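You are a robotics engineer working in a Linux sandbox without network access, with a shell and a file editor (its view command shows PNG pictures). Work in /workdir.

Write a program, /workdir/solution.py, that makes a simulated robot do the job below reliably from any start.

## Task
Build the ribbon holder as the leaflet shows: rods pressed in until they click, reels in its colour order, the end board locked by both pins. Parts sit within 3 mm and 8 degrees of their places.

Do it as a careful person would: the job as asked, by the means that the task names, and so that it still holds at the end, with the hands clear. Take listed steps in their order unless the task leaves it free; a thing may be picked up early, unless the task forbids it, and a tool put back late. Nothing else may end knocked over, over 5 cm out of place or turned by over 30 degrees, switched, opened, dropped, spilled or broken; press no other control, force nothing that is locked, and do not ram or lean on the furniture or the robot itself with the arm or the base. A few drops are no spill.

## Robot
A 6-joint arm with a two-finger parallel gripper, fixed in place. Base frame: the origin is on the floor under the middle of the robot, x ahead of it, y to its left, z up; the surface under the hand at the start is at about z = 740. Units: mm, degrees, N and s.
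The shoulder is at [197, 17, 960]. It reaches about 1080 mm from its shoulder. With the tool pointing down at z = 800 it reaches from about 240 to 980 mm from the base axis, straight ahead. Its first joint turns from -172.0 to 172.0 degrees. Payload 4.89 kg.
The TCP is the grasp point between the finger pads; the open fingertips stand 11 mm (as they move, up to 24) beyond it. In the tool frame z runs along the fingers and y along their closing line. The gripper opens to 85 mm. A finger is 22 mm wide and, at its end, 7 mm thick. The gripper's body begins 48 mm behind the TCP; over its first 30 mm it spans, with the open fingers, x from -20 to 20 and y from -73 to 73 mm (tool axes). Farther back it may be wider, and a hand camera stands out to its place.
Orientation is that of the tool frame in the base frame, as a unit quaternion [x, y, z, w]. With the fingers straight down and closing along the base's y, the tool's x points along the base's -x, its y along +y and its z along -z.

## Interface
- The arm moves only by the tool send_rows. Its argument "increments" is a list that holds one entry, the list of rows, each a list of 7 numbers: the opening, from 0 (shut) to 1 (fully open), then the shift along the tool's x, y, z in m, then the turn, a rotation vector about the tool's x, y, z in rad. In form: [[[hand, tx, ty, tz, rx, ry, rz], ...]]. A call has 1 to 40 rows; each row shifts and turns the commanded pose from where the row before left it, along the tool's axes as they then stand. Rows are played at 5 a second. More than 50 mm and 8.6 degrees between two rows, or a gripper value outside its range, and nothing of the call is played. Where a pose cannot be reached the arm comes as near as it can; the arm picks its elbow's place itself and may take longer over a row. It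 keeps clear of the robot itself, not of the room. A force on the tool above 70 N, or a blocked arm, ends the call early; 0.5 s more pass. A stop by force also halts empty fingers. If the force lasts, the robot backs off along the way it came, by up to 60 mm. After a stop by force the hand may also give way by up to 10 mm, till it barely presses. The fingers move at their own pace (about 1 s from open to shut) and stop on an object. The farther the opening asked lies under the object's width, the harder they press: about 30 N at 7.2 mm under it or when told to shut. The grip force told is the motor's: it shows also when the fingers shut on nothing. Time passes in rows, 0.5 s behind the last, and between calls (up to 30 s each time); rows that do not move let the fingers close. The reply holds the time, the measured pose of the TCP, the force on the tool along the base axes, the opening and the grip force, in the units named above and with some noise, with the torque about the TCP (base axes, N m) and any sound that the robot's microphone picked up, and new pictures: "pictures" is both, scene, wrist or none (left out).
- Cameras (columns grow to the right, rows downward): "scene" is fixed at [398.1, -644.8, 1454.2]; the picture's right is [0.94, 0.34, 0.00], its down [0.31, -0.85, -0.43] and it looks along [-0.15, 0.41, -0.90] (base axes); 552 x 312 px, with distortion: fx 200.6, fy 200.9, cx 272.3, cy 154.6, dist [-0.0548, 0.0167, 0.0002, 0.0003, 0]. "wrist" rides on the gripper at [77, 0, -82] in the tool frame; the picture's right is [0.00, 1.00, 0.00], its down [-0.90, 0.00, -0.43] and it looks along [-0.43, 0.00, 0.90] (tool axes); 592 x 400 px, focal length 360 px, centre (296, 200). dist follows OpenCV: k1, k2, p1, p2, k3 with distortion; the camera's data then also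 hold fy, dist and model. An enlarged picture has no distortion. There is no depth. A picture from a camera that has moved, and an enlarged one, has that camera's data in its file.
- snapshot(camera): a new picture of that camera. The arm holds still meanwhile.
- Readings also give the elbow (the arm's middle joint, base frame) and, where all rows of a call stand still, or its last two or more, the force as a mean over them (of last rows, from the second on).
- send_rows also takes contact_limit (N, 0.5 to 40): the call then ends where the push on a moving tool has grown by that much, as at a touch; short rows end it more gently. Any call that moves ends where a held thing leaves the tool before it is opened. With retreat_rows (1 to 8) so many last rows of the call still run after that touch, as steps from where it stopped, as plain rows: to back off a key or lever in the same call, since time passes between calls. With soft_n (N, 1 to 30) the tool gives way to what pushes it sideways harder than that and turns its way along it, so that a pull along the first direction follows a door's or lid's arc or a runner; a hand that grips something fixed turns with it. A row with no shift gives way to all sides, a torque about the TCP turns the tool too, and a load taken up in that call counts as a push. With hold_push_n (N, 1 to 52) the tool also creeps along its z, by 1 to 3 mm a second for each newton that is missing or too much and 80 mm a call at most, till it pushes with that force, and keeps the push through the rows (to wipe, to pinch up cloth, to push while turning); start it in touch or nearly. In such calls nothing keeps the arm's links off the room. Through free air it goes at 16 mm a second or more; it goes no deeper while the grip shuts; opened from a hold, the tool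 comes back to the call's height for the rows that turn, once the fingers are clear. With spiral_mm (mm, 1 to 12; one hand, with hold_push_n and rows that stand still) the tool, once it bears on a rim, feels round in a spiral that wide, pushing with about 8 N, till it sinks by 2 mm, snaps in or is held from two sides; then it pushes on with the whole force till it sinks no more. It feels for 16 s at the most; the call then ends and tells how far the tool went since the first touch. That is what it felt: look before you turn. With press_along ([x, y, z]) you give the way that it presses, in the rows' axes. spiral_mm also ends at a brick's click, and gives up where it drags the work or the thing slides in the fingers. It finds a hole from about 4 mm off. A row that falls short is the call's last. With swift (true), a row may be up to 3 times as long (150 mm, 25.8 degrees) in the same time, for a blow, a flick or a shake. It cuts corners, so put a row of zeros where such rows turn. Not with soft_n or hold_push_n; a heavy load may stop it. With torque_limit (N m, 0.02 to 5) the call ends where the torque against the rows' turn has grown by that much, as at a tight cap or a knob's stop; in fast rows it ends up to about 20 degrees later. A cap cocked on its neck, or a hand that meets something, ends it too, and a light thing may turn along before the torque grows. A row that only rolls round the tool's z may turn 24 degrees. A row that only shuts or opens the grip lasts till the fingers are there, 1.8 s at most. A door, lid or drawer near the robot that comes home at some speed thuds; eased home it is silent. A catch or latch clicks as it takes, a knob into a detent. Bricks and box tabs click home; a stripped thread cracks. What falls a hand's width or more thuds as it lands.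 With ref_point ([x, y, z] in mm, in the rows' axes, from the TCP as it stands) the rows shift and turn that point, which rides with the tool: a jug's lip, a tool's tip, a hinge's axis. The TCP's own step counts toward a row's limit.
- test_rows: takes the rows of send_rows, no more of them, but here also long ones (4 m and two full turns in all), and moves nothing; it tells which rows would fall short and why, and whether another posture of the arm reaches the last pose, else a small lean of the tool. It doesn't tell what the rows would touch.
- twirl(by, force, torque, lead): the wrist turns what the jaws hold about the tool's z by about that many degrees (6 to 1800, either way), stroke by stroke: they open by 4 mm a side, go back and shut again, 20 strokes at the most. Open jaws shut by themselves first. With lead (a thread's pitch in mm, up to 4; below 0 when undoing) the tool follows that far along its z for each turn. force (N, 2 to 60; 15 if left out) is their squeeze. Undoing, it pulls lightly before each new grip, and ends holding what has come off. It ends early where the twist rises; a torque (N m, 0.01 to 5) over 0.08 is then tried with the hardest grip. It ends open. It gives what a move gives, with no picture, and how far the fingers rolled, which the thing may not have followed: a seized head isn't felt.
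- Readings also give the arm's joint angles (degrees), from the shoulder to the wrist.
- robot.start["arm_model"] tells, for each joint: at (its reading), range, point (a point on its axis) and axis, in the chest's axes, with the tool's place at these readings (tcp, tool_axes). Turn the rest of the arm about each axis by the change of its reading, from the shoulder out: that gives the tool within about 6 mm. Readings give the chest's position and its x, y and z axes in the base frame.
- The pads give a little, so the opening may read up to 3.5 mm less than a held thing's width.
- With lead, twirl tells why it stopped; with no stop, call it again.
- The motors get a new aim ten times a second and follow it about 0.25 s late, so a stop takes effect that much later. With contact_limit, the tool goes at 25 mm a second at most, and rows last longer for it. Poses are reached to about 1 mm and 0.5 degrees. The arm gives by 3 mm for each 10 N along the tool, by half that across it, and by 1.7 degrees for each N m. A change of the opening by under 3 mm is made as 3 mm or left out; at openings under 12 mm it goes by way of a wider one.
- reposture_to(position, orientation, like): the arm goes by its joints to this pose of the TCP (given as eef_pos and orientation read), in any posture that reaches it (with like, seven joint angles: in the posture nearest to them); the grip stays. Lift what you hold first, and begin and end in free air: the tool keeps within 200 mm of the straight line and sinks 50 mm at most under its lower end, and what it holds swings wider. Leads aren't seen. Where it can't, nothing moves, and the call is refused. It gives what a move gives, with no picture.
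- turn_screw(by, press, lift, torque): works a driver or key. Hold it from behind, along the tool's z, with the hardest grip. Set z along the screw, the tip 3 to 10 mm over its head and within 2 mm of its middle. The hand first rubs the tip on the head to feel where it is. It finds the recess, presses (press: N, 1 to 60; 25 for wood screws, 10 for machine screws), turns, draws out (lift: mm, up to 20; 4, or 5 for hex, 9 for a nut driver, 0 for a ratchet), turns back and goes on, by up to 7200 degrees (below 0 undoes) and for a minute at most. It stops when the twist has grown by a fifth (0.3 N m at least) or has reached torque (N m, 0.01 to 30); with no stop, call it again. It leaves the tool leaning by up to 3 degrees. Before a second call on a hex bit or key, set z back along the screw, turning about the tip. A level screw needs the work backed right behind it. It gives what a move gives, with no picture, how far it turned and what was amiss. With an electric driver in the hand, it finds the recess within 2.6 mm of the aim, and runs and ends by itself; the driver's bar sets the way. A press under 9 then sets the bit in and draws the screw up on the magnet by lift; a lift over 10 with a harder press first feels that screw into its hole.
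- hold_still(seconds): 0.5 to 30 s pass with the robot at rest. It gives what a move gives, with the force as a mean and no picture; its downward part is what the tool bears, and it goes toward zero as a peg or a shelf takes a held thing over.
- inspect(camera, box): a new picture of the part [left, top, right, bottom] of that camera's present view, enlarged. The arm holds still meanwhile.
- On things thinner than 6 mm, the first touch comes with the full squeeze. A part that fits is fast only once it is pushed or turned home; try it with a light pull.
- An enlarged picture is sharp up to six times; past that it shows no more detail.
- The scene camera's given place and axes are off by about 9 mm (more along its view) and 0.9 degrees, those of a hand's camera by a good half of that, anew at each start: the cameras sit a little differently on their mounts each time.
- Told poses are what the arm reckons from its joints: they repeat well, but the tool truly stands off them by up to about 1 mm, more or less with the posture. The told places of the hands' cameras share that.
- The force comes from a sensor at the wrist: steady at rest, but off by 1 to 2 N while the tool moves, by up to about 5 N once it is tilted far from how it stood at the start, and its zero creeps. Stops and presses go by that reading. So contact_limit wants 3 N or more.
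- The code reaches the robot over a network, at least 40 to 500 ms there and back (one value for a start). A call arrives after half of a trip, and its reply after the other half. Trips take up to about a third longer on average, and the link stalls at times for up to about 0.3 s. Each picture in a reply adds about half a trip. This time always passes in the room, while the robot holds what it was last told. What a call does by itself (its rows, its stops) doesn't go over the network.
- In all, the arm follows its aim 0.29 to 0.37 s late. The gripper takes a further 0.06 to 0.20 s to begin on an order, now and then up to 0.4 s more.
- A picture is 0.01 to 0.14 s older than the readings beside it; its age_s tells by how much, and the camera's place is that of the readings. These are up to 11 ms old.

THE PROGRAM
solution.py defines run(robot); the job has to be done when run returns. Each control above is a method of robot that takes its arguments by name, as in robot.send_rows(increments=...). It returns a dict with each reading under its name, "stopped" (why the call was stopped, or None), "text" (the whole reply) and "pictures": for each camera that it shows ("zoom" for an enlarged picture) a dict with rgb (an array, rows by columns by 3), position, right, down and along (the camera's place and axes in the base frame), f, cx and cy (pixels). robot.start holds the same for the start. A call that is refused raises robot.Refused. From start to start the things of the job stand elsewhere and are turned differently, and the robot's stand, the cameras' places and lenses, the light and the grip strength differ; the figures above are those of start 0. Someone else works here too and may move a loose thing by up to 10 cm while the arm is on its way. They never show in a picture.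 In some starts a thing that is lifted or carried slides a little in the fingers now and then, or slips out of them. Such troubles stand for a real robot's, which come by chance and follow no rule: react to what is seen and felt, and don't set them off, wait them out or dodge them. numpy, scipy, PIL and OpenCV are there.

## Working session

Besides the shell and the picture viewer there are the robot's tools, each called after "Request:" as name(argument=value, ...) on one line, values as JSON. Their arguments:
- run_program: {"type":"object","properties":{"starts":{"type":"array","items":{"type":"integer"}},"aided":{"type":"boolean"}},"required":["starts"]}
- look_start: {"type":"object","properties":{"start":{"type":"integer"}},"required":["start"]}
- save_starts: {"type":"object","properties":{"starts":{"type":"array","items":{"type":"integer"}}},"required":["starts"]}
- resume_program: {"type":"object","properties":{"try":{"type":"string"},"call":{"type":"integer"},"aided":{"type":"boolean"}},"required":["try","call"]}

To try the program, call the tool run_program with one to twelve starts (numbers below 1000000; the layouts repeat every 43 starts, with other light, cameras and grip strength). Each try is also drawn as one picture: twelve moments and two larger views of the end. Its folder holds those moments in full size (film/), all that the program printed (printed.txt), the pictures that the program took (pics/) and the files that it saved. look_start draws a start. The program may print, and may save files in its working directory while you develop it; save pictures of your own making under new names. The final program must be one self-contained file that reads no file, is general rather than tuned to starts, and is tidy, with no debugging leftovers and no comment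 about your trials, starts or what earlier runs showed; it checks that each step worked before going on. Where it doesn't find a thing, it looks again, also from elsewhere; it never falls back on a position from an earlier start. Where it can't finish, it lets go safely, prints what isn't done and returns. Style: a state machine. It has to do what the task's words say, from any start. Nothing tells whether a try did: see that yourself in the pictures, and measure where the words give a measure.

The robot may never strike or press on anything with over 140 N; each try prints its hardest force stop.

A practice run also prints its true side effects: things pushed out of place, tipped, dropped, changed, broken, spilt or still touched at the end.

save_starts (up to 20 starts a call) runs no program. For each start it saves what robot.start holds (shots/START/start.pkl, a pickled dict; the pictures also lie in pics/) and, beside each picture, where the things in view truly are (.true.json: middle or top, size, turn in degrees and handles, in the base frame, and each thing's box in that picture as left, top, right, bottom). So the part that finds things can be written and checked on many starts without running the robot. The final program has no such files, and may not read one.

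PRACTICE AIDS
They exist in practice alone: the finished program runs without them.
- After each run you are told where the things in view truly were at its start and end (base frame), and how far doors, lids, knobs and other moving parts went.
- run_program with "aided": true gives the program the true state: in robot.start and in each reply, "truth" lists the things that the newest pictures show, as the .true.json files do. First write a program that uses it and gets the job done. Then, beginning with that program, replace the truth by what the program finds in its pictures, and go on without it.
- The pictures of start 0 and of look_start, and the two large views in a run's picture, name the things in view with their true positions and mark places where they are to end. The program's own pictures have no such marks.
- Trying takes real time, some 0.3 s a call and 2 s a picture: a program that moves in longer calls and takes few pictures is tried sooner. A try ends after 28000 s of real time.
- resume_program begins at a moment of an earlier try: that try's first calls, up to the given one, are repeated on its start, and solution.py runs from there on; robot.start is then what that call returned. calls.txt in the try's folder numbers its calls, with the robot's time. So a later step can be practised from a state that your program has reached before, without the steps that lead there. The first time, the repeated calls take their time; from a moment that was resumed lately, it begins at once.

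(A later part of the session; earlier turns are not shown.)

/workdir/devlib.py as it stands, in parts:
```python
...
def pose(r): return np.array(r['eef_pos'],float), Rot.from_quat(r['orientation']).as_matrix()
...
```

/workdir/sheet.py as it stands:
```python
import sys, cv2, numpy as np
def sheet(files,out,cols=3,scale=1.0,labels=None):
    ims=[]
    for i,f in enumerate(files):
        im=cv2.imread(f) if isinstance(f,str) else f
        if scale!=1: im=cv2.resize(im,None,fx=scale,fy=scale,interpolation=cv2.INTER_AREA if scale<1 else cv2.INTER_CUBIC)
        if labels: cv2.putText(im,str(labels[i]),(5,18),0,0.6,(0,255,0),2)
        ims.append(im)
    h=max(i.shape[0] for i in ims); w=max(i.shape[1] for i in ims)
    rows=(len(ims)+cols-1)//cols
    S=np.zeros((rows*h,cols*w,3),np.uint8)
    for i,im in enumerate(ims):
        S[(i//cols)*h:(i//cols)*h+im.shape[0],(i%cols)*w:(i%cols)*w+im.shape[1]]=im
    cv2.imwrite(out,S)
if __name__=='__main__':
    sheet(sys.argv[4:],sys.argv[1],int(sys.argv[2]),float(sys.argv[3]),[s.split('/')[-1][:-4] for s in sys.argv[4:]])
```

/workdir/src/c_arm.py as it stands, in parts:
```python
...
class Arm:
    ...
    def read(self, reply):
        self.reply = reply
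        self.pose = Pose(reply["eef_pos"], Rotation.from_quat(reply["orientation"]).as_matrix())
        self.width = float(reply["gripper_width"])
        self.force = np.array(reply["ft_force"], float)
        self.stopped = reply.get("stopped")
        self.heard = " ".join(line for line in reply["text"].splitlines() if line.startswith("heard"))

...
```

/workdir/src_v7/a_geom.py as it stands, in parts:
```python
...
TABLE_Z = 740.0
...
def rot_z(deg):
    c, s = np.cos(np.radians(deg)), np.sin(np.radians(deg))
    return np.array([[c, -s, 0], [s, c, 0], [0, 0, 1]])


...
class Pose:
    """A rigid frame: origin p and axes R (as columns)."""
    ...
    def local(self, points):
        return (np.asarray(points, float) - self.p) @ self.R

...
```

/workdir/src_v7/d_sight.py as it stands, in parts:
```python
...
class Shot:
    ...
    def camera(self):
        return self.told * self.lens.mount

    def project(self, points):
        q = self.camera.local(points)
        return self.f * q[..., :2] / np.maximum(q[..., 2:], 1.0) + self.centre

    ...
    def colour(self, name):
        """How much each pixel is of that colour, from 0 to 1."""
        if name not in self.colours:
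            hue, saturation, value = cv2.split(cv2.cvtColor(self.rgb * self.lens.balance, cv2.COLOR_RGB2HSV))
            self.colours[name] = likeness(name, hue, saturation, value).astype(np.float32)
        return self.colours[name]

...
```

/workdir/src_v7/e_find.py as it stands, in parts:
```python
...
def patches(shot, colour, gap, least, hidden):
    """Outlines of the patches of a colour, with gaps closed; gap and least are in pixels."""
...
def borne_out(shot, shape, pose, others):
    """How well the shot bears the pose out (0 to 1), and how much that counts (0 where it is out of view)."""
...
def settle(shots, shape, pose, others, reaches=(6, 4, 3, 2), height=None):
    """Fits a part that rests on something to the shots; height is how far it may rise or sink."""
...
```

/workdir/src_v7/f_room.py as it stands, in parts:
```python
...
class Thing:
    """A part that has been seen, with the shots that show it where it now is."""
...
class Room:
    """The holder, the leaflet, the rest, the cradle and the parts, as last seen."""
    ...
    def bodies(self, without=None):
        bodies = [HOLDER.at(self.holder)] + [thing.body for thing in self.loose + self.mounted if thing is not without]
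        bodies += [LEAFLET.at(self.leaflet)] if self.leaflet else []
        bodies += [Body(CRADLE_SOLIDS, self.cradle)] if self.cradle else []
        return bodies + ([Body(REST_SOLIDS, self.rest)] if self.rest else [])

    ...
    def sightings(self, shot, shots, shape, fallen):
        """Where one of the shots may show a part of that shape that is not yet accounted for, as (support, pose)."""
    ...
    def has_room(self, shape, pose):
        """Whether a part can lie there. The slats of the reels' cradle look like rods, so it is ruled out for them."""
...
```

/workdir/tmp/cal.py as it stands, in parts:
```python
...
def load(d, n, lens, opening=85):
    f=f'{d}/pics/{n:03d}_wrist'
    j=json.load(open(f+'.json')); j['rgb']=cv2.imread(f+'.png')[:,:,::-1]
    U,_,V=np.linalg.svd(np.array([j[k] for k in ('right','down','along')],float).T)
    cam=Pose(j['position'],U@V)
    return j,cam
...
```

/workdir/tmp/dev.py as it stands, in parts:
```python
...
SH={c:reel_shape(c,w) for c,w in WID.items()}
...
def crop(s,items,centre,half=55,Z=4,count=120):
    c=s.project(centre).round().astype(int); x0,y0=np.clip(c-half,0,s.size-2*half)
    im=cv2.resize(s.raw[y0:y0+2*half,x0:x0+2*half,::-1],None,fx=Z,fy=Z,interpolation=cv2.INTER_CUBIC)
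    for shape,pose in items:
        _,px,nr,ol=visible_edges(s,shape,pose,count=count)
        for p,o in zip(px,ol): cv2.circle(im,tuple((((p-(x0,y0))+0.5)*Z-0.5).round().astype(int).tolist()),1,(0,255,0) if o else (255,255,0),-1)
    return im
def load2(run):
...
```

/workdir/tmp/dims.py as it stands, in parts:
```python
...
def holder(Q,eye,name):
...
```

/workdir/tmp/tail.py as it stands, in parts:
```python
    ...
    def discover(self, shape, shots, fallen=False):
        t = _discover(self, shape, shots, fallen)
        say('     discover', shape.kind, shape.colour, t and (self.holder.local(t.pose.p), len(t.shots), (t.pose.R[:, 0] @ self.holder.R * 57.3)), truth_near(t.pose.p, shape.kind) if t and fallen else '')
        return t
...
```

```bash
cd /workdir && sed -n 86,160p src/f_room.py; sed -n 1,135p src/e_find.py; python3 - <<'EOF'
import pickle,cv2,numpy as np
L=pickle.load(open('/workdir/runs/046_start257/log.pkl','rb'))
ims=[]
for i,e in enumerate(L):
    if e['step']=='orange reel' and e['tag']=='search':
        im=cv2.cvtColor(cv2.imdecode(e['pic']['rgb'],1),cv2.COLOR_RGB2BGR); cv2.putText(im,str(i),(4,20),0,0.7,(0,255,255),2); ims.append(cv2.resize(im,(444,300),interpolation=cv2.INTER_AREA))
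while len(ims)%3: ims.append(np.zeros_like(ims[0]))
cv2.imwrite('/workdir/tmp/a.png',np.vstack([np.hstack(ims[i:i+3]) for i in range(0,len(ims),3)]))
EOF
```

```text
    def sightings(self, shot, shots, shape, fallen):
        """Where one of the shots may show a part of that shape that is not yet accounted for, as (support, pose)."""
        known = [(thing.shape, thing.pose) for thing in self.loose + self.mounted
                 if thing.shape.colour == shape.colour or shape is ROD]
        printed = silhouettes(shot, [(LEAFLET, self.leaflet)] if self.leaflet else [], 2)
        hidden = silhouettes(shot, known, 3) | printed
        if shape is ROD:
            return find_rods(shot, shots, hidden)
        if shape is not BOARD:
            return find_round(shot, shape, self.bodies(), hidden, fallen)
        found = find_board(shot, self.bodies(), hidden | silhouettes(shot, [(HOLDER, self.holder)], 3))
        return found + (find_fallen_board(shot, self.bodies(), hidden) if fallen else [])

    def has_room(self, shape, pose):
        """Whether a part can lie there. The slats of the reels' cradle look like rods, so it is ruled out for them."""
        if shape is ROD and self.cradle and Body(CRADLE_SOLIDS, self.cradle).distance(pose.p) < 30:
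            return False
        taken = [HOLDER.at(self.holder)] + [thing.body for thing in self.loose + self.mounted]
        core = pose.at(np.outer(np.linspace(-0.8, 0.8, 11), (shape.corners[:, 0].max(), 0, 0)))
        in_rest = self.rest and np.mean(Body(REST_SOLIDS, self.rest).distance(core) < 3) > 0.45 and shape is ROD
        return -5 < shape.bottom(pose) - TABLE_Z < 90 and distance_to(taken, core).min() > 0 and not in_rest

    def discover(self, shape, shots, fallen=False):
        """Adds the part of that shape that the shots bear out best, if there is one, to the loose ones."""
        others, best, best_score = self.bodies(), None, 0.05 if shape is ROD else 0.15
        candidates = [found for shot in shots for found in self.sightings(shot, shots, shape, fallen)]
        tried = []
        for share, start in sorted(candidates, key=lambda found: -found[0]):
            if share < 0.45 - 0.1 * fallen or len(tried) > 16 or any(alike(shape, start, other) for other in tried):
                continue
            showing = [shot for shot in shots if borne_out(shot, shape, start, others)[1] > 0] or shots
            free = fit_freely(showing, shape, start, others, (10, 8, 6, 4, 3, 2)) if fallen else start
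            poses = [settle(showing, shape, free, others, (8, 6, 4, 3, 2))] + [free] * askew(shape, free)
            tried += [start, free]
            for pose in poses:
                verdicts = [borne_out(shot, shape, pose, others) for shot in showing]
                score = sum((share - PROOF[shape.kind] - 0.04 * (pose is free)) * weight for share, weight in verdicts)
                score -= 0.1 * len(verdicts) * (shape is PIN and pose.R[2, 0] < 0.7 and not fallen)
                if score > best_score and self.has_room(shape, pose):
                    best_score = score
                    best = Thing(shape, pose, [shot for shot, (share, _) in zip(showing, verdicts) if share > 0.45])
        if best is not None:
            self.loose.insert(0 if fallen else len(self.loose), best)
        return best

    def grounded(self, shape, pose, shot):
        """The pose moved along the shot's line of sight to the height of what the part rests on, if one is near."""
        levels = np.array(LEVELS[shape.kind], float)
        if shape is PIN and self.rest:
            on_rest = REST_SOLIDS[0].distance(self.rest.local(pose.p) * (1, 1, 0)) <= 0
            levels = np.delete(levels, 0 if on_rest else 1)
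        rises = TABLE_Z + levels - shape.bottom(levelled(shape, pose))
        rise = rises[np.abs(rises).argmin()]
        return Pose(shot.on_level(shot.project(pose.p), pose.p[2] + rise), pose.R) if abs(rise) < 5.5 else pose

    def confirm(self, thing, shot):
        """Refines a part's pose with a new shot. Returns False where the shot shows that it is not there."""
        shape, others = thing.shape, self.bodies(thing)
        if borne_out(shot, shape, thing.pose, others)[1] == 0:
            return True
        shots = sorted(thing.shots, key=lambda old: np.linalg.norm(old.camera.p - thing.pose.p))[:3] + [shot]
        if askew(shape, thing.pose):
            joint = pose = fit_freely(shots, shape, thing.pose, others, (10, 6, 4, 3, 2))
        else:
            joint = settle(shots, shape, thing.pose, others, (10, 6, 4, 3, 2))
            pose = self.grounded(shape, joint, shot)
            plain = borne_out(shot, shape, pose, others)[1] == 1
            pose = settle([shot] if plain else shots[-2:], shape, pose, others, (5, 3, 2), 0.2)
        if shape is ROD:
            pose = align_rod(shots, pose, thing.trust)
        share = max(borne_out(shot, shape, fit, others)[0] for fit in (joint, pose))
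        if share < PROOF[shape.kind] - 0.06 * thing.trust * (shape is ROD):
            return False
        thing.pose, thing.shots = pose, [old for old in shots if borne_out(old, shape, pose, others)[0] > 0.4]


# ---------------------------------------------------------------- finding loose parts

COMPASS = np.c_[np.cos(np.arange(24) * np.pi / 12), np.sin(np.arange(24) * np.pi / 12)]
STANDING = rot_y(-90)


def patches(shot, colour, gap, least, hidden):
    """Outlines of the patches of a colour, with gaps closed; gap and least are in pixels."""
    mask = ((shot.colour(colour) > 0.5) & (shot.open_view > 0) & ~hidden).astype(np.uint8)
    mask = cv2.medianBlur(mask, 3)
    mask = cv2.morphologyEx(mask, cv2.MORPH_CLOSE, cv2.getStructuringElement(cv2.MORPH_ELLIPSE, (int(gap) | 1,) * 2))
    outlines, _ = cv2.findContours(mask, cv2.RETR_EXTERNAL, cv2.CHAIN_APPROX_NONE)
    outlines = [outline for outline in outlines if cv2.contourArea(outline) > least]
    return [outline[:, 0].astype(float) for outline in sorted(outlines, key=cv2.contourArea, reverse=True)]


def match_surface(shot, shape, pose, maps, span):
    """Slides a round part over the picture, by up to span, to where its colours fit. Returns the score and the shift."""
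    points, normals, areas, woven = shape.skin
    weights = areas * np.maximum((normals * unit(pose.local(shot.camera.p) - points)).sum(1) - 0.1, 0)
    points, woven, weights = points[weights > 0], woven[weights > 0], weights[weights > 0]
    scale = shot.scale(pose.p)
    outline = shot.project(pose.at(shape.corners))
    hull = outline[(outline @ COMPASS.T).argmax(0)] + 0.12 * shape.radius * scale * COMPASS
    ring = np.r_[hull, (hull + np.roll(hull, 1, 0)) / 2]
    shifts = grid(*[np.linspace(-span, span, 17)] * 2)[:, None] * scale
    inside = shot.sample(maps, shot.project(pose.at(points)) + shifts)[:, np.arange(len(points)), woven]
    scores = inside @ weights / weights.sum() - 1.5 * shot.sample(maps, ring + shifts)[..., 2].mean(1)
    return scores.max(), shifts[scores.argmax(), 0]


def surface_maps(shot, colour, scale):
    """For each pixel: how well it does for a plain face, for ribbon, and how badly for the part's surroundings."""
    plain = shot.colour(colour)
    saturation = 1 - shot.rgb.min(2) / (shot.rgb.max(2) + 8)
    kernel = np.ones((int(8 * scale) | 1,) * 2, np.uint8)
    most, least = (cv2.morphologyEx(saturation, operation, kernel) for operation in (cv2.MORPH_CLOSE, cv2.MORPH_OPEN))
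    checks = ramp(most - least, 0.1, 0.22)
    maps = np.dstack([plain, np.maximum(checks, 0.4 * plain), plain]).astype(np.float32)
    unseen = shot.open_view == 0
    unseen[[0, -1]] = unseen[:, [0, -1]] = True
    maps[unseen] = (0.5, 0.5, 0)
    return maps


def roundness(shot, a, b):
    """For bars from a to b, at points along each: how plainly the shot darkens to both its sides, and whether it shows."""
    points = a[:, None] + (b - a)[:, None] * np.linspace(0, 1, 16)[:, None]
    across = unit(np.cross((b - a)[:, None], points - shot.camera.p))
    shade = [shot.sample(shot.colour("pale wood"), shot.project(points + offset * across))
             for offset in (-7, -5.8, -3, 3, 5.8, 7)]
    drop = np.minimum(shade[2] - np.minimum(shade[0], shade[1]), shade[3] - np.minimum(shade[4], shade[5]))
    return ramp(drop, 0.05, 0.25), shot.shows(shot.project(points).reshape(-1, 2), 8).reshape(drop.shape)


def borne_out(shot, shape, pose, others):
    """How well the shot bears the pose out (0 to 1), and how much that counts (0 where it is out of view)."""
    share, in_view = support(shot, shape, pose, others)
    if shape is ROD:
        plain, seen = roundness(shot, pose.at([(-50, 0, 0)]), pose.at([(60, 0, 0)]))
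        share = max(share, (share + plain[seen].sum() / max(seen.sum(), 8)) / 2)
    return share, float(ramp(in_view, 0.15, 0.5))


def levelled(shape, pose):
    """The pose of a resting part with its axes set level or plumb."""
    R = pose.R
    for k in range(1 + (shape is BOARD)):
        level = UP * np.sign(R[2, k]) if abs(R[2, k]) > 0.7 else unit(R[:, k] * (1, 1, 0))
        R = turn(np.cross(R[:, k], level)) @ R
    return Pose(pose.p, R)


def askew(shape, pose):
    return bool(pose.gap(levelled(shape, pose))[1] > 4.5)


def fit_freely(shots, shape, pose, others, reaches):
    """Fits a part that may lie anyhow to the shots."""
    guess = Guess(pose, (0.5 if shape is ROD else 12, 12, 12), (12 if shape is BOARD else 0.01, 12, 12), pose.R)
    return fit_edges(shots, shape, guess, reaches, others)


def settle(shots, shape, pose, others, reaches=(6, 4, 3, 2), height=None):
    """Fits a part that rests on something to the shots; height is how far it may rise or sink."""
    height = height or (6.0 if len(shots) > 1 or shape.kind in ("reel", "board") else 0.5)
    pose = levelled(shape, pose)
    if shape is ROD:
        guess = Guess(pose, (0.5, 6, height), (0.1, 0.2, 4), rot_z(heading(pose.R[:, 0])))
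    else:
        on_end = shape is not BOARD and abs(pose.R[2, 0]) > 0.7
        guess = Guess(pose, (6, 6, height), (0.3, 0.3, 0.01 if on_end else 12))
    return fit_edges(shots, shape, guess, reaches, others)


def sighting(shot, shape, pose, others, fallen, reaches=(6, 4, 3, 2)):
    pose = (fit_freely if fallen else settle)([shot], shape, pose, others, reaches)
    return np.prod(borne_out(shot, shape, pose, others)), pose


def attitudes(shape, fallen):
    """The heights over the table at which a round part is sought, each with the axes that it may have there."""
    half, radius = shape.corners[:, 0].max(), shape.radius
    lying = [rot_z(yaw) for yaw in range(0, 360 if shape is PIN else 180, 12)]
    if not fallen:
        return [(half + 2, [STANDING]), (radius + 5, lying)]
    leaning = [rot_z(yaw) @ rot_y(-lift) for lift, step in ((25, 18), (50, 24), (72, 45)) for yaw in range(0, 360, step)]
    return [(level, lying + leaning + [STANDING]) for level in ((8, 22, 36) if shape is PIN else (16, 34, 56, 84, 112))]


def find_round(shot, shape, others, hidden, fallen):
    """Reels or pins of the shape's colour, as (support, pose)."""
    size = shape.radius * shot.f / (shot.camera.p[2] - TABLE_Z - shape.radius)
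    most = 22 if shape is PIN or fallen else 12
    outlines = [outline for outline in patches(shot, shape.colour, 1, 0.3 * size ** 2, hidden)
                if cv2.contourArea(outline.astype(np.float32)) < most * size ** 2]
    maps = surface_maps(shot, shape.colour, size / shape.radius) if outlines else None
    sightings = []
    for outline in outlines[:3]:
        middle = outline.mean(0)
        for level, ways in attitudes(shape, fallen):
            place = shot.on_level(middle, TABLE_Z + level)
            fits = [(*match_surface(shot, shape, Pose(place, R), maps, 0.9 * shape.radius), R) for R in ways]
            for score, shift, R in sorted(fits, key=lambda fit: -fit[0])[:1 + fallen]:
                if score > 0.55 - 0.1 * fallen:
                    start = Pose(shot.on_level(middle + shift, TABLE_Z + level), R)
                    share, pose = sighting(shot, shape, start, others, fallen)
                    sightings.append((share * min(1.0, score / 0.75), pose))
    return sightings


def silhouettes(shot, placed, margin):
    """The pixels that the placed shapes cover."""
```

View /workdir/tmp/a.png

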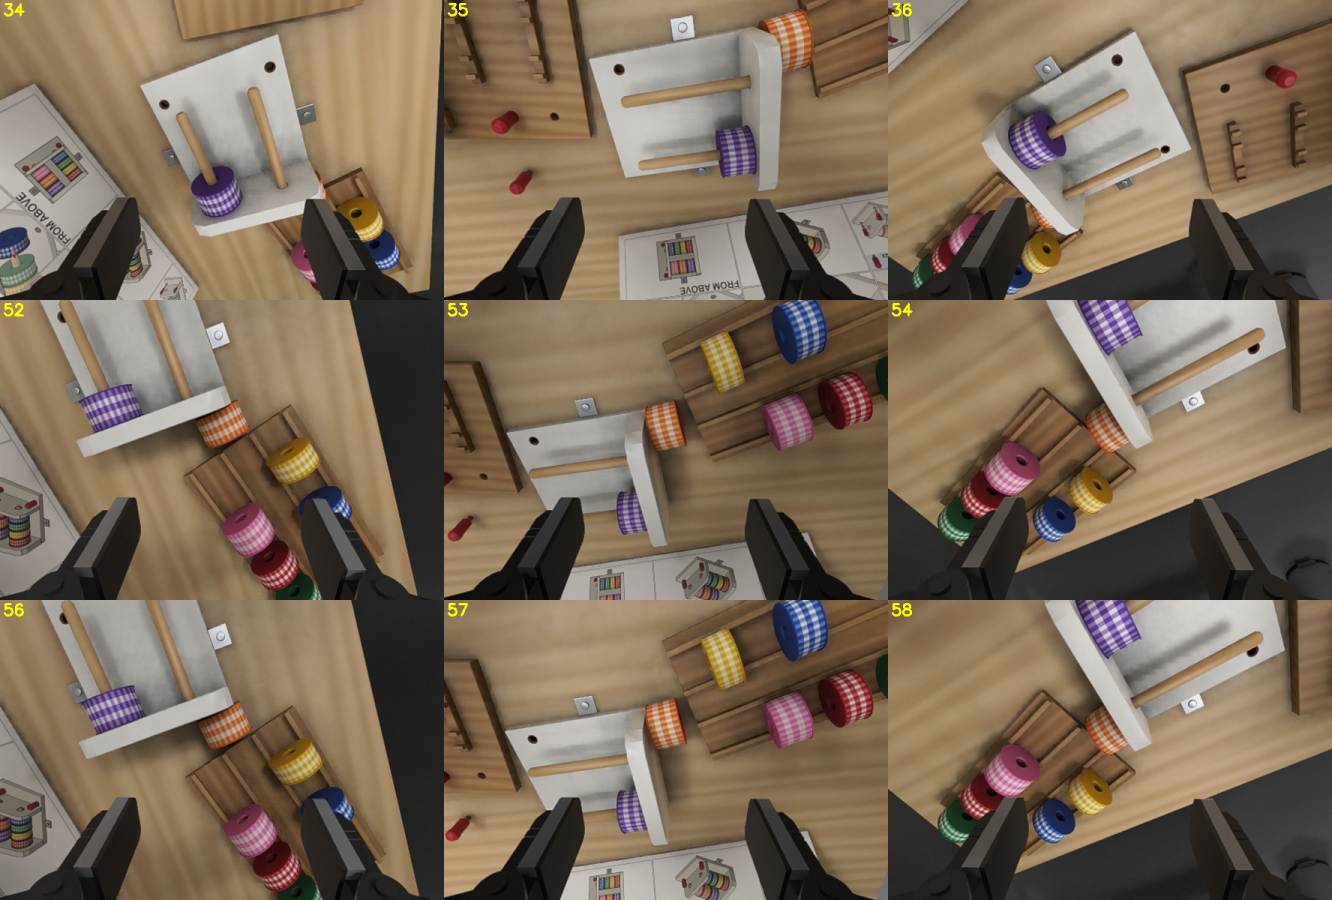

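```bash
cd /workdir && ./build.sh && cat tmp/ds.py | head -40; sed -n 1,208p src/d_sight.py
```

```text
# cases: for each run and step with a search, the shots of that search and the truth of the loose part
exec(open('/workdir/tmp/dev.py').read())
def true_name(step): 
    a,b=step.split(); return {'rod':'holder rod','pin':'locking pin','board':'end board'}.get(b) or a+' ribbon reel'
def cases(runs):
    out=[]
    for run in runs:
        S=load2(run); i=0
        while i<len(S):
            if S[i].tag=='search' and S[i-1].tag!='search':
                j=i
                while j<len(S) and S[j].tag in('search','locate','approach') and S[j].step==S[i].step: j+=1
                shots=S[i:j]; name=true_name(S[i].step); shape=step_shape(S[i].step)
                known=[p.p for sh,p,m in S[i].things if sh is shape]
                ts={tuple(t['centre']):t for s in shots for t in s.truth or [] if t['name']==name and all(np.linalg.norm(np.array(t['centre'])-k)>12 for k in known)}
                out.append(dict(run=run,step=S[i].step,shape=shape,shots=shots,truth=list(ts.values()),all=S))
                i=j
            else: i+=1
    return out
def runs_of(*ps): return [d.split('/')[-1] for p in ps for d in sorted(glob.glob(f'/workdir/runs/{p}*'))]


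# ---------------------------------------------------------------- pictures

class Lens:
    """What is learnt about the hand camera: how it really sits, and its colour cast."""

    def __init__(self):
        self.mount = Pose()
        self.balance = np.ones(3, np.float32)


class Shot:
    """One picture of the hand camera."""

    def __init__(self, picture, tool, opening, lens):
        self.lens, self.tool, self.opening = lens, tool, opening
        U, _, V = np.linalg.svd(np.array([picture[name] for name in ("right", "down", "along")], float).T)
        self.told = Pose(tool.at(CAMERA.p), U @ V)
        self.f, self.centre = picture["f"], np.array([picture["cx"], picture["cy"]]) - 0.5
        self.rgb = cv2.GaussianBlur(np.asarray(picture["rgb"], np.float32), (0, 0), 0.8)
        self.size = np.array(self.rgb.shape[1::-1])
        self.colours = {}
        self.open_view = np.ones(self.rgb.shape[:2], np.uint8)
        for piece in finger_pieces(opening):
            hull = cv2.convexHull(np.clip(self.project(tool.at(loft(piece, (2, 2, 2)))), -5000, 5000).astype(np.int32))
            cv2.fillConvexPoly(self.open_view, hull, 0)
        self.open_view = cv2.erode(self.open_view, np.ones((5, 5), np.uint8))

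    @property
    def camera(self):
        return self.told * self.lens.mount

    def project(self, points):
        q = self.camera.local(points)
        return self.f * q[..., :2] / np.maximum(q[..., 2:], 1.0) + self.centre

    def rays(self, pixels):
        flat = (np.asarray(pixels, float) - self.centre) / self.f
        return np.concatenate([flat, np.ones_like(flat[..., :1])], -1) @ self.camera.R.T

    def on_level(self, pixels, z):
        rays, eye = self.rays(pixels), self.camera.p
        return eye + rays * (z - eye[2]) / np.minimum(rays[..., 2:], -1e-3)

    def scale(self, point):
        """Pixels to a millimetre at that point."""
        return self.f / max(self.camera.local(point)[2], 1.0)

    def sample(self, image, pixels):
        pixels = np.asarray(pixels, np.float32)
        flat = pixels.reshape(len(pixels), -1, 2)
        values = cv2.remap(image, flat[..., 0], flat[..., 1], cv2.INTER_LINEAR, borderMode=cv2.BORDER_REPLICATE)
        return values.reshape(pixels.shape[:-1] + image.shape[2:])

    def shows(self, pixels, border=3):
        inside = np.all((pixels > border) & (pixels < self.size - 1 - border), -1)
        column, row = np.clip(np.round(pixels), 0, self.size - 1).astype(int).T
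        return inside & (self.open_view[row, column] > 0)

    def colour(self, name):
        """How much each pixel is of that colour, from 0 to 1."""
        if name not in self.colours:
            hue, saturation, value = cv2.split(cv2.cvtColor(self.rgb * self.lens.balance, cv2.COLOR_RGB2HSV))
            self.colours[name] = likeness(name, hue, saturation, value).astype(np.float32)
        return self.colours[name]

    def whiteness(self, points):
        return self.sample(self.colour("white"), self.project(points)).mean()


def ramp(values, low, high):
    return np.clip((values - low) / (high - low), 0, 1)


# colour: middle hue, half range of the hue, least saturation
HUES = {"purple": (270, 22, 0.32), "orange": (18, 6.5, 0.66), "pink": (335, 13, 0.32), "red": (358, 10, 0.52),
        "yellow": (43, 7, 0.7), "green": (135, 35, 0.28), "blue": (224, 20, 0.35), "wood": (32, 12, 0.2),
        "glossy red": (0, 17, 0.22)}


def likeness(name, hue, saturation, value):
    if name == "white":
        return ramp(saturation, 0.34, 0.22) * ramp(value, 50, 90)
    if name == "bright white":
        return ramp(saturation, 0.17, 0.1) * ramp(value, 80, 110)
    if name == "pale wood":
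        return 2.5 * np.log(value + 10) + 3 * likeness("wood", hue, saturation, value)
    middle, half, least = HUES[name]
    return (ramp(np.abs(wrap(hue - middle)), half + 3, half - 3) * ramp(saturation, least - 0.08, least + 0.08)
            * ramp(value, 14, 30))


# ---------------------------------------------------------------- fitting a shape to pictures

class Matches:
    """Points of a shape (in its own frame) and the picture lines that they should lie on."""

    def __init__(self, shot, points, normals, targets, weights):
        self.shot, self.points, self.normals, self.targets, self.weights = shot, points, normals, targets, weights


def visible_edges(shot, shape, pose, others=(), count=180):
    """Evenly spread points of the edges that the shot shows: points, pixels, outward normals, is outline."""
    eye = pose.local(shot.camera.p)
    sight = unit(eye - shape.start)
    left, right = (shape.left * sight).sum(1), (shape.right * sight).sum(1)
    facing = np.minimum(left, right)
    outline = ((left * right <= 0) & (left != right)) | ((shape.style == RIM) & (facing > 0.25))
    chosen = np.flatnonzero(outline | ((shape.style == CREASE) & (facing > 0.15)))
    along = shot.project(pose.at(shape.end[chosen])) - shot.project(pose.at(shape.start[chosen]))
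    lengths = np.minimum(np.linalg.norm(along, axis=1), 600) * np.where(shape.style[chosen] == RIM, 2.5, 1) + 1e-6
    ends = np.cumsum(lengths)
    marks = (np.arange(count) + 0.5) / count * ends[-1]
    k = np.searchsorted(ends, marks)
    edge, share = chosen[k], 1 - (ends[k] - marks) / lengths[k]
    points = shape.start[edge] + share[:, None] * (shape.end[edge] - shape.start[edge])
    world = pose.at(points)
    pixels, normals = shot.project(world), unit(along[k][:, ::-1] * (1, -1))
    outward = shot.project(pose.at(points + 0.2 * unit(shape.outward[edge]))) - pixels
    normals *= np.where((outward * normals).sum(1) < 0, -1, 1)[:, None]
    depths = np.r_[1.5, 3, 5, np.arange(8, 110, 5.0)]
    to_eye = unit(shot.camera.p - world)[:, None] * depths[:, None]
    clear = distance_to([shape.at(pose), *others], world[:, None] + to_eye, 1.0).min(1) > -0.25
    backed = (shape.style[edge] == SMOOTH) & (shape.at(pose).distance(world[:, None] - to_eye[:, :8]).min(1) < -0.6)
    keep = clear & ~backed & shot.shows(pixels)
    return points[keep], pixels[keep], normals[keep], outline[edge][keep]


def find_edges(shot, colour, pixels, normals, outline, reach):
    """Offsets along the normals to the likeliest edges, and how plain each is (0 to 1)."""
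    offsets = np.arange(-reach - 2.5, reach + 2.51, 0.5)
    lines = pixels[:, None] + normals[:, None] * offsets[:, None]
    rgb, member = shot.sample(shot.rgb, lines), shot.sample(shot.colour(colour), lines)
    slope = np.linalg.norm(rgb[:, 2:] - rgb[:, :-2], axis=2)[:, 3:-3] / np.sqrt(rgb[:, 4:-4].mean(2) / 128 + 0.1)
    drop = np.clip(member[:, :-8] - member[:, 8:], -0.2, 1)
    fitting = np.where(outline[:, None], 0.25 + 0.75 * drop, 0.6)
    peak = (slope[:, 1:-1] >= slope[:, :-2]) & (slope[:, 1:-1] > slope[:, 2:])
    offsets = offsets[5:-5]
    score = np.minimum(slope, 40 + slope / 5)[:, 1:-1] * fitting[:, 1:-1] * np.exp(-0.5 * (offsets / reach) ** 2) * peak
    rows, k = np.arange(len(pixels)), score.argmax(1)
    a, b, c = slope[rows, k], slope[rows, k + 1], slope[rows, k + 2]
    found = offsets[k] + 0.25 * np.clip((a - c) / np.minimum(a - 2 * b + c, -1e-6), -1, 1)
    return found, ramp(b, 3, 9) * (score[rows, k] > 0) * np.clip(2 * fitting[rows, k + 1], 0.1, 1)


def match_edges(shot, shape, pose, others, reach):
    points, pixels, normals, outline = visible_edges(shot, shape, pose, others)
    if not len(points):
        return Matches(shot, points, normals, pixels, np.zeros(0))
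    offsets, plain = find_edges(shot, shape.edge_colour, pixels, normals, outline, reach)
    return Matches(shot, points, normals, pixels + normals * offsets[:, None], plain * np.where(outline, 1, 0.5))


class Guess:
    """A pose with how far it may be off: shifts (mm) along and turns (degrees) about the axes of basis."""

    def __init__(self, pose, shifts, turns, basis=np.eye(3)):
        self.pose, self.basis = pose, basis
        self.spread = np.r_[shifts, np.radians(turns)]


MOUNT_SPREAD = np.r_[7, 7, 7, np.radians([0.8, 0.8, 0.8])]


def improve(pose, guess, matches, slack, lens=None):
    """One robust least squares step on the pose and, with lens, on the camera's mount."""
    size = 6 if lens is None else 12
    off = np.r_[(pose.p - guess.pose.p) @ guess.basis, rotvec_of(pose.R @ guess.pose.R.T) @ guess.basis]
    spread = guess.spread
    if lens is not None:
        off, spread = np.r_[off, lens.mount.p, rotvec_of(lens.mount.R)], np.r_[spread, MOUNT_SPREAD]
    H, g = np.diag(1 / spread ** 2), off / spread ** 2
    for m in matches:
        camera, world = m.shot.camera, pose.at(m.points)
        q = camera.local(world)
        miss = ((m.shot.project(world) - m.targets) * m.normals).sum(1)
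        pull = m.shot.f / q[:, 2:] * np.c_[m.normals, -(m.normals * q[:, :2]).sum(1) / q[:, 2]]
        in_room = pull @ camera.R.T
        J = np.c_[in_room @ guess.basis, np.cross(world - pose.p, in_room) @ guess.basis, -pull, np.cross(pull, q)][:, :size]
        weights = m.weights / (1 + (miss / slack) ** 2) / slack ** 2 * min(1.0, 60.0 / max(len(miss), 1))
        H, g = H + (J.T * weights) @ J, g + (J.T * weights) @ miss
    step = -np.linalg.solve(H, g)
    if lens is not None:
        lens.mount = lens.mount * Pose(step[6:9], turn(step[9:]))
    return Pose(pose.p + guess.basis @ step[:3], turn(guess.basis @ step[3:6]) @ pose.R)


def fit_edges(shots, shape, guess, reaches, others=(), start=None, lens=None):
    """Draws the shape's edges on to those in the shots, searching less far each round."""
    pose = guess.pose if start is None else start
    for reach in reaches:
        matches = [match_edges(shot, shape, pose, others, reach) for shot in shots]
        for slack in (reach / 2, reach / 4, reach / 5):
            pose = improve(pose, guess, matches, max(slack, 0.4), lens)
    return pose


def support(shot, shape, pose, others=(), within=1.3):
    """The share of the shape's visible outline that the shot bears out, and the share that is in view."""
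    _, pixels, normals, outline = visible_edges(shot, shape, pose, others)
    if outline.sum() < 8:
        return 0.0, 0.0
    offsets, plain = find_edges(shot, shape.edge_colour, pixels[outline], normals[outline], outline[outline], 2.5)
    return float(np.mean(plain * (np.abs(offsets) < within))), len(pixels) / 180.0


# ---------------------------------------------------------------- finding the holder
```

```bash
cd /workdir && cat tmp/dev.py; cat tmp/e3.py | head -40; ls runs | cut -d_ -f1 | sort | uniq -c | tr '\n' ' '; du -sh runs
```

```text
import sys,pickle,time,glob,json; sys.path.insert(0,'/workdir')
src=''.join(open(f).read() for f in sorted(glob.glob('/workdir/src/[a-y]_*.py')))
exec(compile(src,'all','exec'))
from sheet import sheet
def load(run,lens=None,via_tool=False):
    lens=lens or Lens(); out=[]
    for l in pickle.load(open(f'/workdir/runs/{run}/log.pkl','rb')):
        p=dict(l['pic']); p['rgb']=cv2.imdecode(p['rgb'],1)
        s=Shot(p,Pose(l['eef'],Rotation.from_quat(l['quat']).as_matrix()),l['width'],lens)
        if via_tool: s.told=Pose((s.tool*CAMERA).p,s.told.R)
        s.raw=p['rgb']; s.tag=l['tag']; s.truth=l['truth']; s.log=l; out.append(s)
    return out,lens
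def draw(s,items,im=None):
    im=s.raw[...,::-1].copy() if im is None else im
    for shape,pose,*col in items:
        _,px,_,ol=visible_edges(s,shape,pose)
        for p,o in zip(px,ol): cv2.circle(im,tuple((p*4).round().astype(int).tolist()),3,col[0] if col else (0,255,0) if o else (255,255,0),-1,cv2.LINE_AA,2)
    return im
RUNS=[0,2,4,6,8,9,11,14,22,28,29,36]
import os
def calibrated(n):
    sh,lens=load(f'010_start{n}')
    f=f'/workdir/tmp/cal{n}.pkl'
    if os.path.exists(f):
        a,b,c,d=pickle.load(open(f,'rb')); lens.mount=Pose(a,b); H=Pose(c,d)
    else:
        H=[h for h in (find_holder(s) for s in sh if s.tag=='find') if h is not None][0]
        H.p[2]=740
        H=fit_edges([s for s in sh if s.tag in('cal','work')],HOLDER,Guess(H,(15,15,4),(.1,.1,3)),(16,12,9,6,4,3,2,2),lens=lens)
        pickle.dump((lens.mount.p,lens.mount.R,H.p,H.R),open(f,'wb'))
    things={}
    for s in sh:
        for t in s.truth or []: things[t['name'],tuple(t['centre'])]=t
    return sh,lens,H,list(things.values())
WID=dict((c,w) for c,w,_,_ in REELS)
SH={c:reel_shape(c,w) for c,w in WID.items()}
def true_item(t):
    n=t['name']; c=np.array(t['centre'],float)
    if 'ribbon reel' in n: return SH[n.split()[0]],Pose(c,rot_z(t['yaw']+98))
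    if n=='locking pin': return PIN,Pose(c,rot_y(-90))
    if n=='holder rod': return ROD,Pose(c,rot_z(t['yaw']+180))
    if n=='end board': return BOARD,Pose(c,rot_z(t['yaw']))
    return None,None
def crop(s,items,centre,half=55,Z=4,count=120):
    c=s.project(centre).round().astype(int); x0,y0=np.clip(c-half,0,s.size-2*half)
    im=cv2.resize(s.raw[y0:y0+2*half,x0:x0+2*half,::-1],None,fx=Z,fy=Z,interpolation=cv2.INTER_CUBIC)
    for shape,pose in items:
        _,px,nr,ol=visible_edges(s,shape,pose,count=count)
        for p,o in zip(px,ol): cv2.circle(im,tuple((((p-(x0,y0))+0.5)*Z-0.5).round().astype(int).tolist()),1,(0,255,0) if o else (255,255,0),-1)
    return im
def load2(run):
    out=[]
    for l in pickle.load(open(f'/workdir/runs/{run}/log.pkl','rb')):
        p=dict(l['pic']); p['rgb']=cv2.imdecode(p['rgb'],1)
        out.append((l,p))
    lens=Lens(); lens.mount=Pose(*out[-1][0]['mount']); lens.balance=out[-1][0]['balance']
    shots=[]
    for l,p in out:
        s=Shot(p,Pose(l['eef'],Rotation.from_quat(l['quat']).as_matrix()),l['width'],lens)
        s.raw=p['rgb']; s.tag=l['tag']; s.step=l['step']; s.truth=l['truth']; s.log=l
        s.held=l['held'] and Pose(*l['held']); s.H=l['holder'] and Pose(*l['holder'])
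        s.things=[(shape_of(k,c),Pose(p_,R),m) for k,c,p_,R,m in l['things'] or []]
        shots.append(s)
    return shots
def shape_of(kind,colour=None):
    return {'rod':ROD,'pin':PIN,'board':BOARD}.get(kind) or SH[colour]
def step_shape(name):
    return shape_of(name.split()[1],name.split()[0])
def draw2(s,items,Z=1.5):
    im=cv2.resize(s.raw[...,::-1],None,fx=Z,fy=Z,interpolation=cv2.INTER_CUBIC)
    for shape,pose,*col in items:
        _,px,nr,ol=visible_edges(s,shape,pose)
        for p,o in zip(px,ol): cv2.circle(im,tuple((((p+0.5)*Z-0.5)*4).round().astype(int).tolist()),4,col[0] if col else (0,255,0) if o else (255,255,0),-1,cv2.LINE_AA,2)
    return im
np.set_printoptions(suppress=True,linewidth=170,precision=1)
src_=open('/workdir/tmp/e1.py').read(); exec(src_[:src_.index('for run in runs_of')])
class Rb:
    class Refused(Exception): pass
    def __init__(s,n): s.start=pickle.load(open(f'/workdir/shots/{n}/start.pkl','rb'))
for run in runs_of(*sys.argv[2:]):
  for c in cases([run]):
    if c['shape'].kind not in kinds: continue
    shots=[s for s in c['shots'] if s.tag=='search'][:3]
    room=room_of(shots[0],c)
    th=room.discover(c['shape'],shots,True)
    if not th: print(run,c['step'],'not found'); continue
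    job=Job(Rb(int(run.split('start')[1])%43)); job.room=room; job.thing=th; job.step=[s for s in job.steps if s.name==c['step']][0]
    t0=time.process_time()
    r=next(chain(job.mounting_grasps(th.pose),job.shifting_grasps(th.pose)),None)
    msg=f"{run} {c['step']} at {room.holder.local(th.pose.p)} up {th.pose.R[2]*10} {time.process_time()-t0:.1f}s"
    if r is None: print(msg,'NO GRASP',flush=True); continue
    pose,g=r; t=pose*g.tool; msg+=f" {'mount' if g.mounts else 'pinch'} {g.on:.0f}/{g.wide:.0f} z {t.R[:,2]@room.holder.R*10}"
    if not g.mounts:
        room.loose.remove(th); job.grasp=g; job.held=g.tool.inv(); job.arm.pose=t
        pl=next((p for p in job.places() if job.arm_fits(p*g.tool)),None)
        if pl is None: msg+=' NO PLACE'
        else:
            th.pose=pl; room.loose.append(th); r=next(chain(job.mounting_grasps(th.pose),job.shifting_grasps(th.pose)),None)
            msg+=f" -> {room.holder.local(pl.p)} up {pl.R[2].round(1)} then {r and r[1].mounts}"
    print(msg,flush=True)
      1 002       1 005       1 006       1 007       1 008       1 009      12 010       1 011       1 012       1 013       1 014       1 015       3 016       1 017       1 018       6 019       1 020      10 021      12 022       8 023      12 024       6 025       1 026       2 027       6 028      12 029       4 030       4 031      12 032       8 033      12 034       6 035      12 036      12 037       1 038      12 039       5 040      12 041       4 042       1 043       1 044      12 045      10 046 8.0G	runs
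```

```bash
cd /workdir && cat tmp/e1.py | head -30; cat > tmp/o1.py <<'EOF'
exec(open('/workdir/tmp/dev.py').read())
S=load2('046_start257'); shape=SH['orange']
for idx in ((34,35,36),(52,53,54),(56,57,58)):
    shots=[S[i] for i in idx]; s0=shots[0]
    room=Room(s0.H)
    for sh,p,m in s0.things: (room.mounted if m else room.loose).append(Thing(sh,p))
    others=room.bodies()
    true=Pose((399,641,767),rot_z(-174+98))
    tp=settle(shots,shape,true,others)
    print(idx,'true fit',room.holder.local(tp.p),[np.round(borne_out(s,shape,tp,others),2).tolist() for s in shots], room.has_room(shape,tp))
    for s in shots:
        print('  sightings',[(round(a,2),p.p.round(),p.R[:,0].round(2).tolist()) for a,p in sorted(room.sightings(s,shots,shape,True),key=lambda x:-x[0])[:3]])
    t=room.discover(shape,shots,True); print(' ->',t and t.pose.p)
    if idx[0]==52: cv2.imwrite('/workdir/tmp/a.png',np.hstack([crop(s,[(shape,tp)],tp.p) for s in shots]))
EOF
python3 tmp/o1.py
```

```text
exec(open('/workdir/tmp/ds.py').read())
kinds=sys.argv[1].split(',')
def room_of(s,c):
    room=Room(s.H)
    for sh,p,m in s.things: (room.mounted if m else room.loose).append(Thing(sh,p))
    ts={t['name']:t for x in c['all'][:12] for t in x.truth}
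    if 'rod rest' in ts:
        t=ts['rod rest']; room.rest=Pose((*t['centre'][:2],740),rot_z(t['yaw']))
    room.leaflet=find_leaflet(c['all'][:2]+c['all'][7:10],s.H)
    r2=Room(s.H); r2.loose=[Thing(sh,p) for sh,p,m in c['all'][11].things]; r2.note_cradle(); room.cradle=r2.cradle; room.note_table(c['all'][:10])
    return room
for run in runs_of(*sys.argv[2:]):
  for c in cases([run]):
    if c['shape'].kind not in kinds: continue
    shots=[s for s in c['shots'] if s.tag=='search'][:3]
    room=room_of(shots[0],c); t0=time.process_time()
    th=room.discover(c['shape'],shots,True)
    msg='None'
    if th:
        t=min(c['truth'],key=lambda t:np.linalg.norm(t['centre']-th.pose.p)) if c['truth'] else None
        k=2 if c['shape'] is BOARD else 0
        tilt=np.degrees(np.arccos(th.pose.R[2,k]))
        if t and c['shape'].kind in('reel','rod') and abs(180-tilt-t['tilt'])<abs(tilt-t['tilt']): tilt=180-tilt
        o=room.bodies(th)
        msg=f"err {t and th.pose.p-t['centre']} tilt {tilt:.0f}/{t and t['tilt']} shares {[tuple(np.round(borne_out(s,c['shape'],th.pose,o),2).tolist()) for s in shots]}"
    print(c['run'],c['step'],len(shots),f'{time.process_time()-t0:.1f}s',msg, '' if th else [(t['centre'],t['tilt']) for t in c['truth']],flush=True)
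(34, 35, 36) true fit [-41.6 -25.6  26.5] [[0.09, 0.0], [0.25, 0.44], [0.31, 0.0]] True
  sightings []
  sightings []
  sightings []
 -> None
(52, 53, 54) true fit [-41.1 -28.2  29.6] [[0.22, 1.0], [0.4, 1.0], [0.23, 0.76]] True
  sightings []
  sightings []
  sightings []
 -> None
(56, 57, 58) true fit [-41.2 -27.6  27.5] [[0.25, 1.0], [0.42, 1.0], [0.22, 0.65]] True
  sightings []
  sightings []
  sightings []
 -> None
```

View /workdir/tmp/a.png

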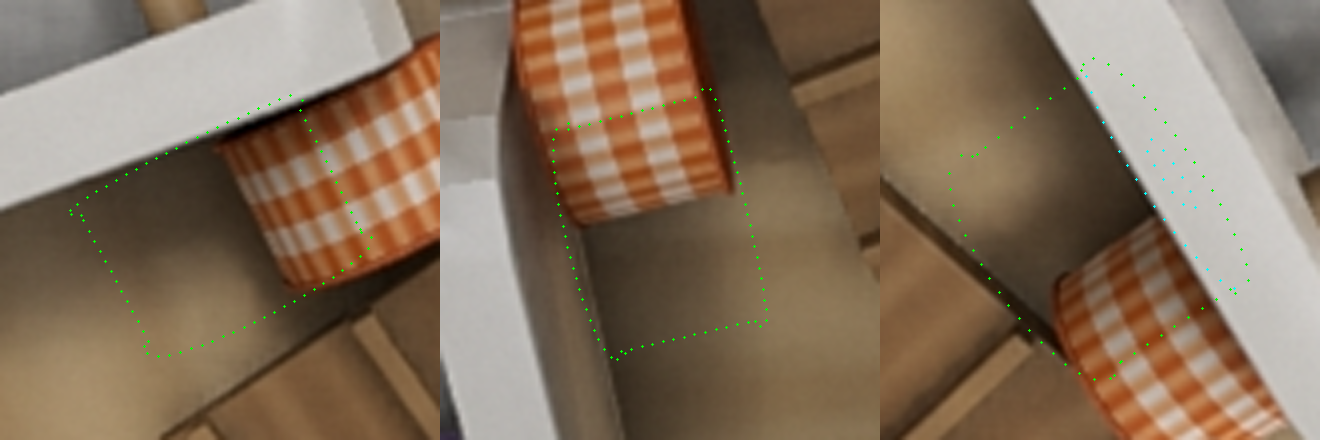

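```bash
cd /workdir && cat > tmp/o2.py <<'EOF'
exec(open('/workdir/tmp/dev.py').read())
S=load2('046_start257'); shape=SH['orange']
ims=[]
for i in (35,52,53,54):
    s=S[i]; size = shape.radius * s.f / (s.camera.p[2] - TABLE_Z - shape.radius)
    hid=np.zeros(s.rgb.shape[:2],bool)
    print(i,round(size),[[round(cv2.contourArea(o.astype(np.float32))/size**2,2) for o in patches(s,'orange',g*size,0.05*size**2,hid)[:4]] for g in (0,0.2,0.3,0.4)])
    c=s.project(np.array([362,641,767.])).round().astype(int); x0,y0=np.clip(c-55,0,s.size-110)
    a=cv2.resize(s.raw[y0:y0+110,x0:x0+110,::-1],None,fx=3,fy=3); b=cv2.resize((s.colour('orange')[y0:y0+110,x0:x0+110]*255).astype(np.uint8),None,fx=3,fy=3)
    ims.append(np.vstack([a,cv2.cvtColor(b,cv2.COLOR_GRAY2BGR)]))
cv2.imwrite('/workdir/tmp/a.png',np.hstack(ims))
EOF
python3 tmp/o2.py
```

```text
35 35 [[np.float64(0.15), np.float64(0.15), np.float64(0.13)], [np.float64(0.5), np.float64(0.19), np.float64(0.09)], [np.float64(0.57), np.float64(0.25), np.float64(0.2)], [np.float64(0.88), np.float64(0.21)]]
52 32 [[np.float64(0.25), np.float64(0.2)], [np.float64(0.41), np.float64(0.38), np.float64(0.09)], [np.float64(0.42), np.float64(0.38), np.float64(0.11)], [np.float64(1.31)]]
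53 35 [[np.float64(0.28)], [np.float64(0.4), np.float64(0.26)], [np.float64(0.42), np.float64(0.3)], [np.float64(1.86)]]
54 35 [[np.float64(0.11)], [np.float64(0.28), np.float64(0.11)], [np.float64(0.6)], [np.float64(1.2)]]
```

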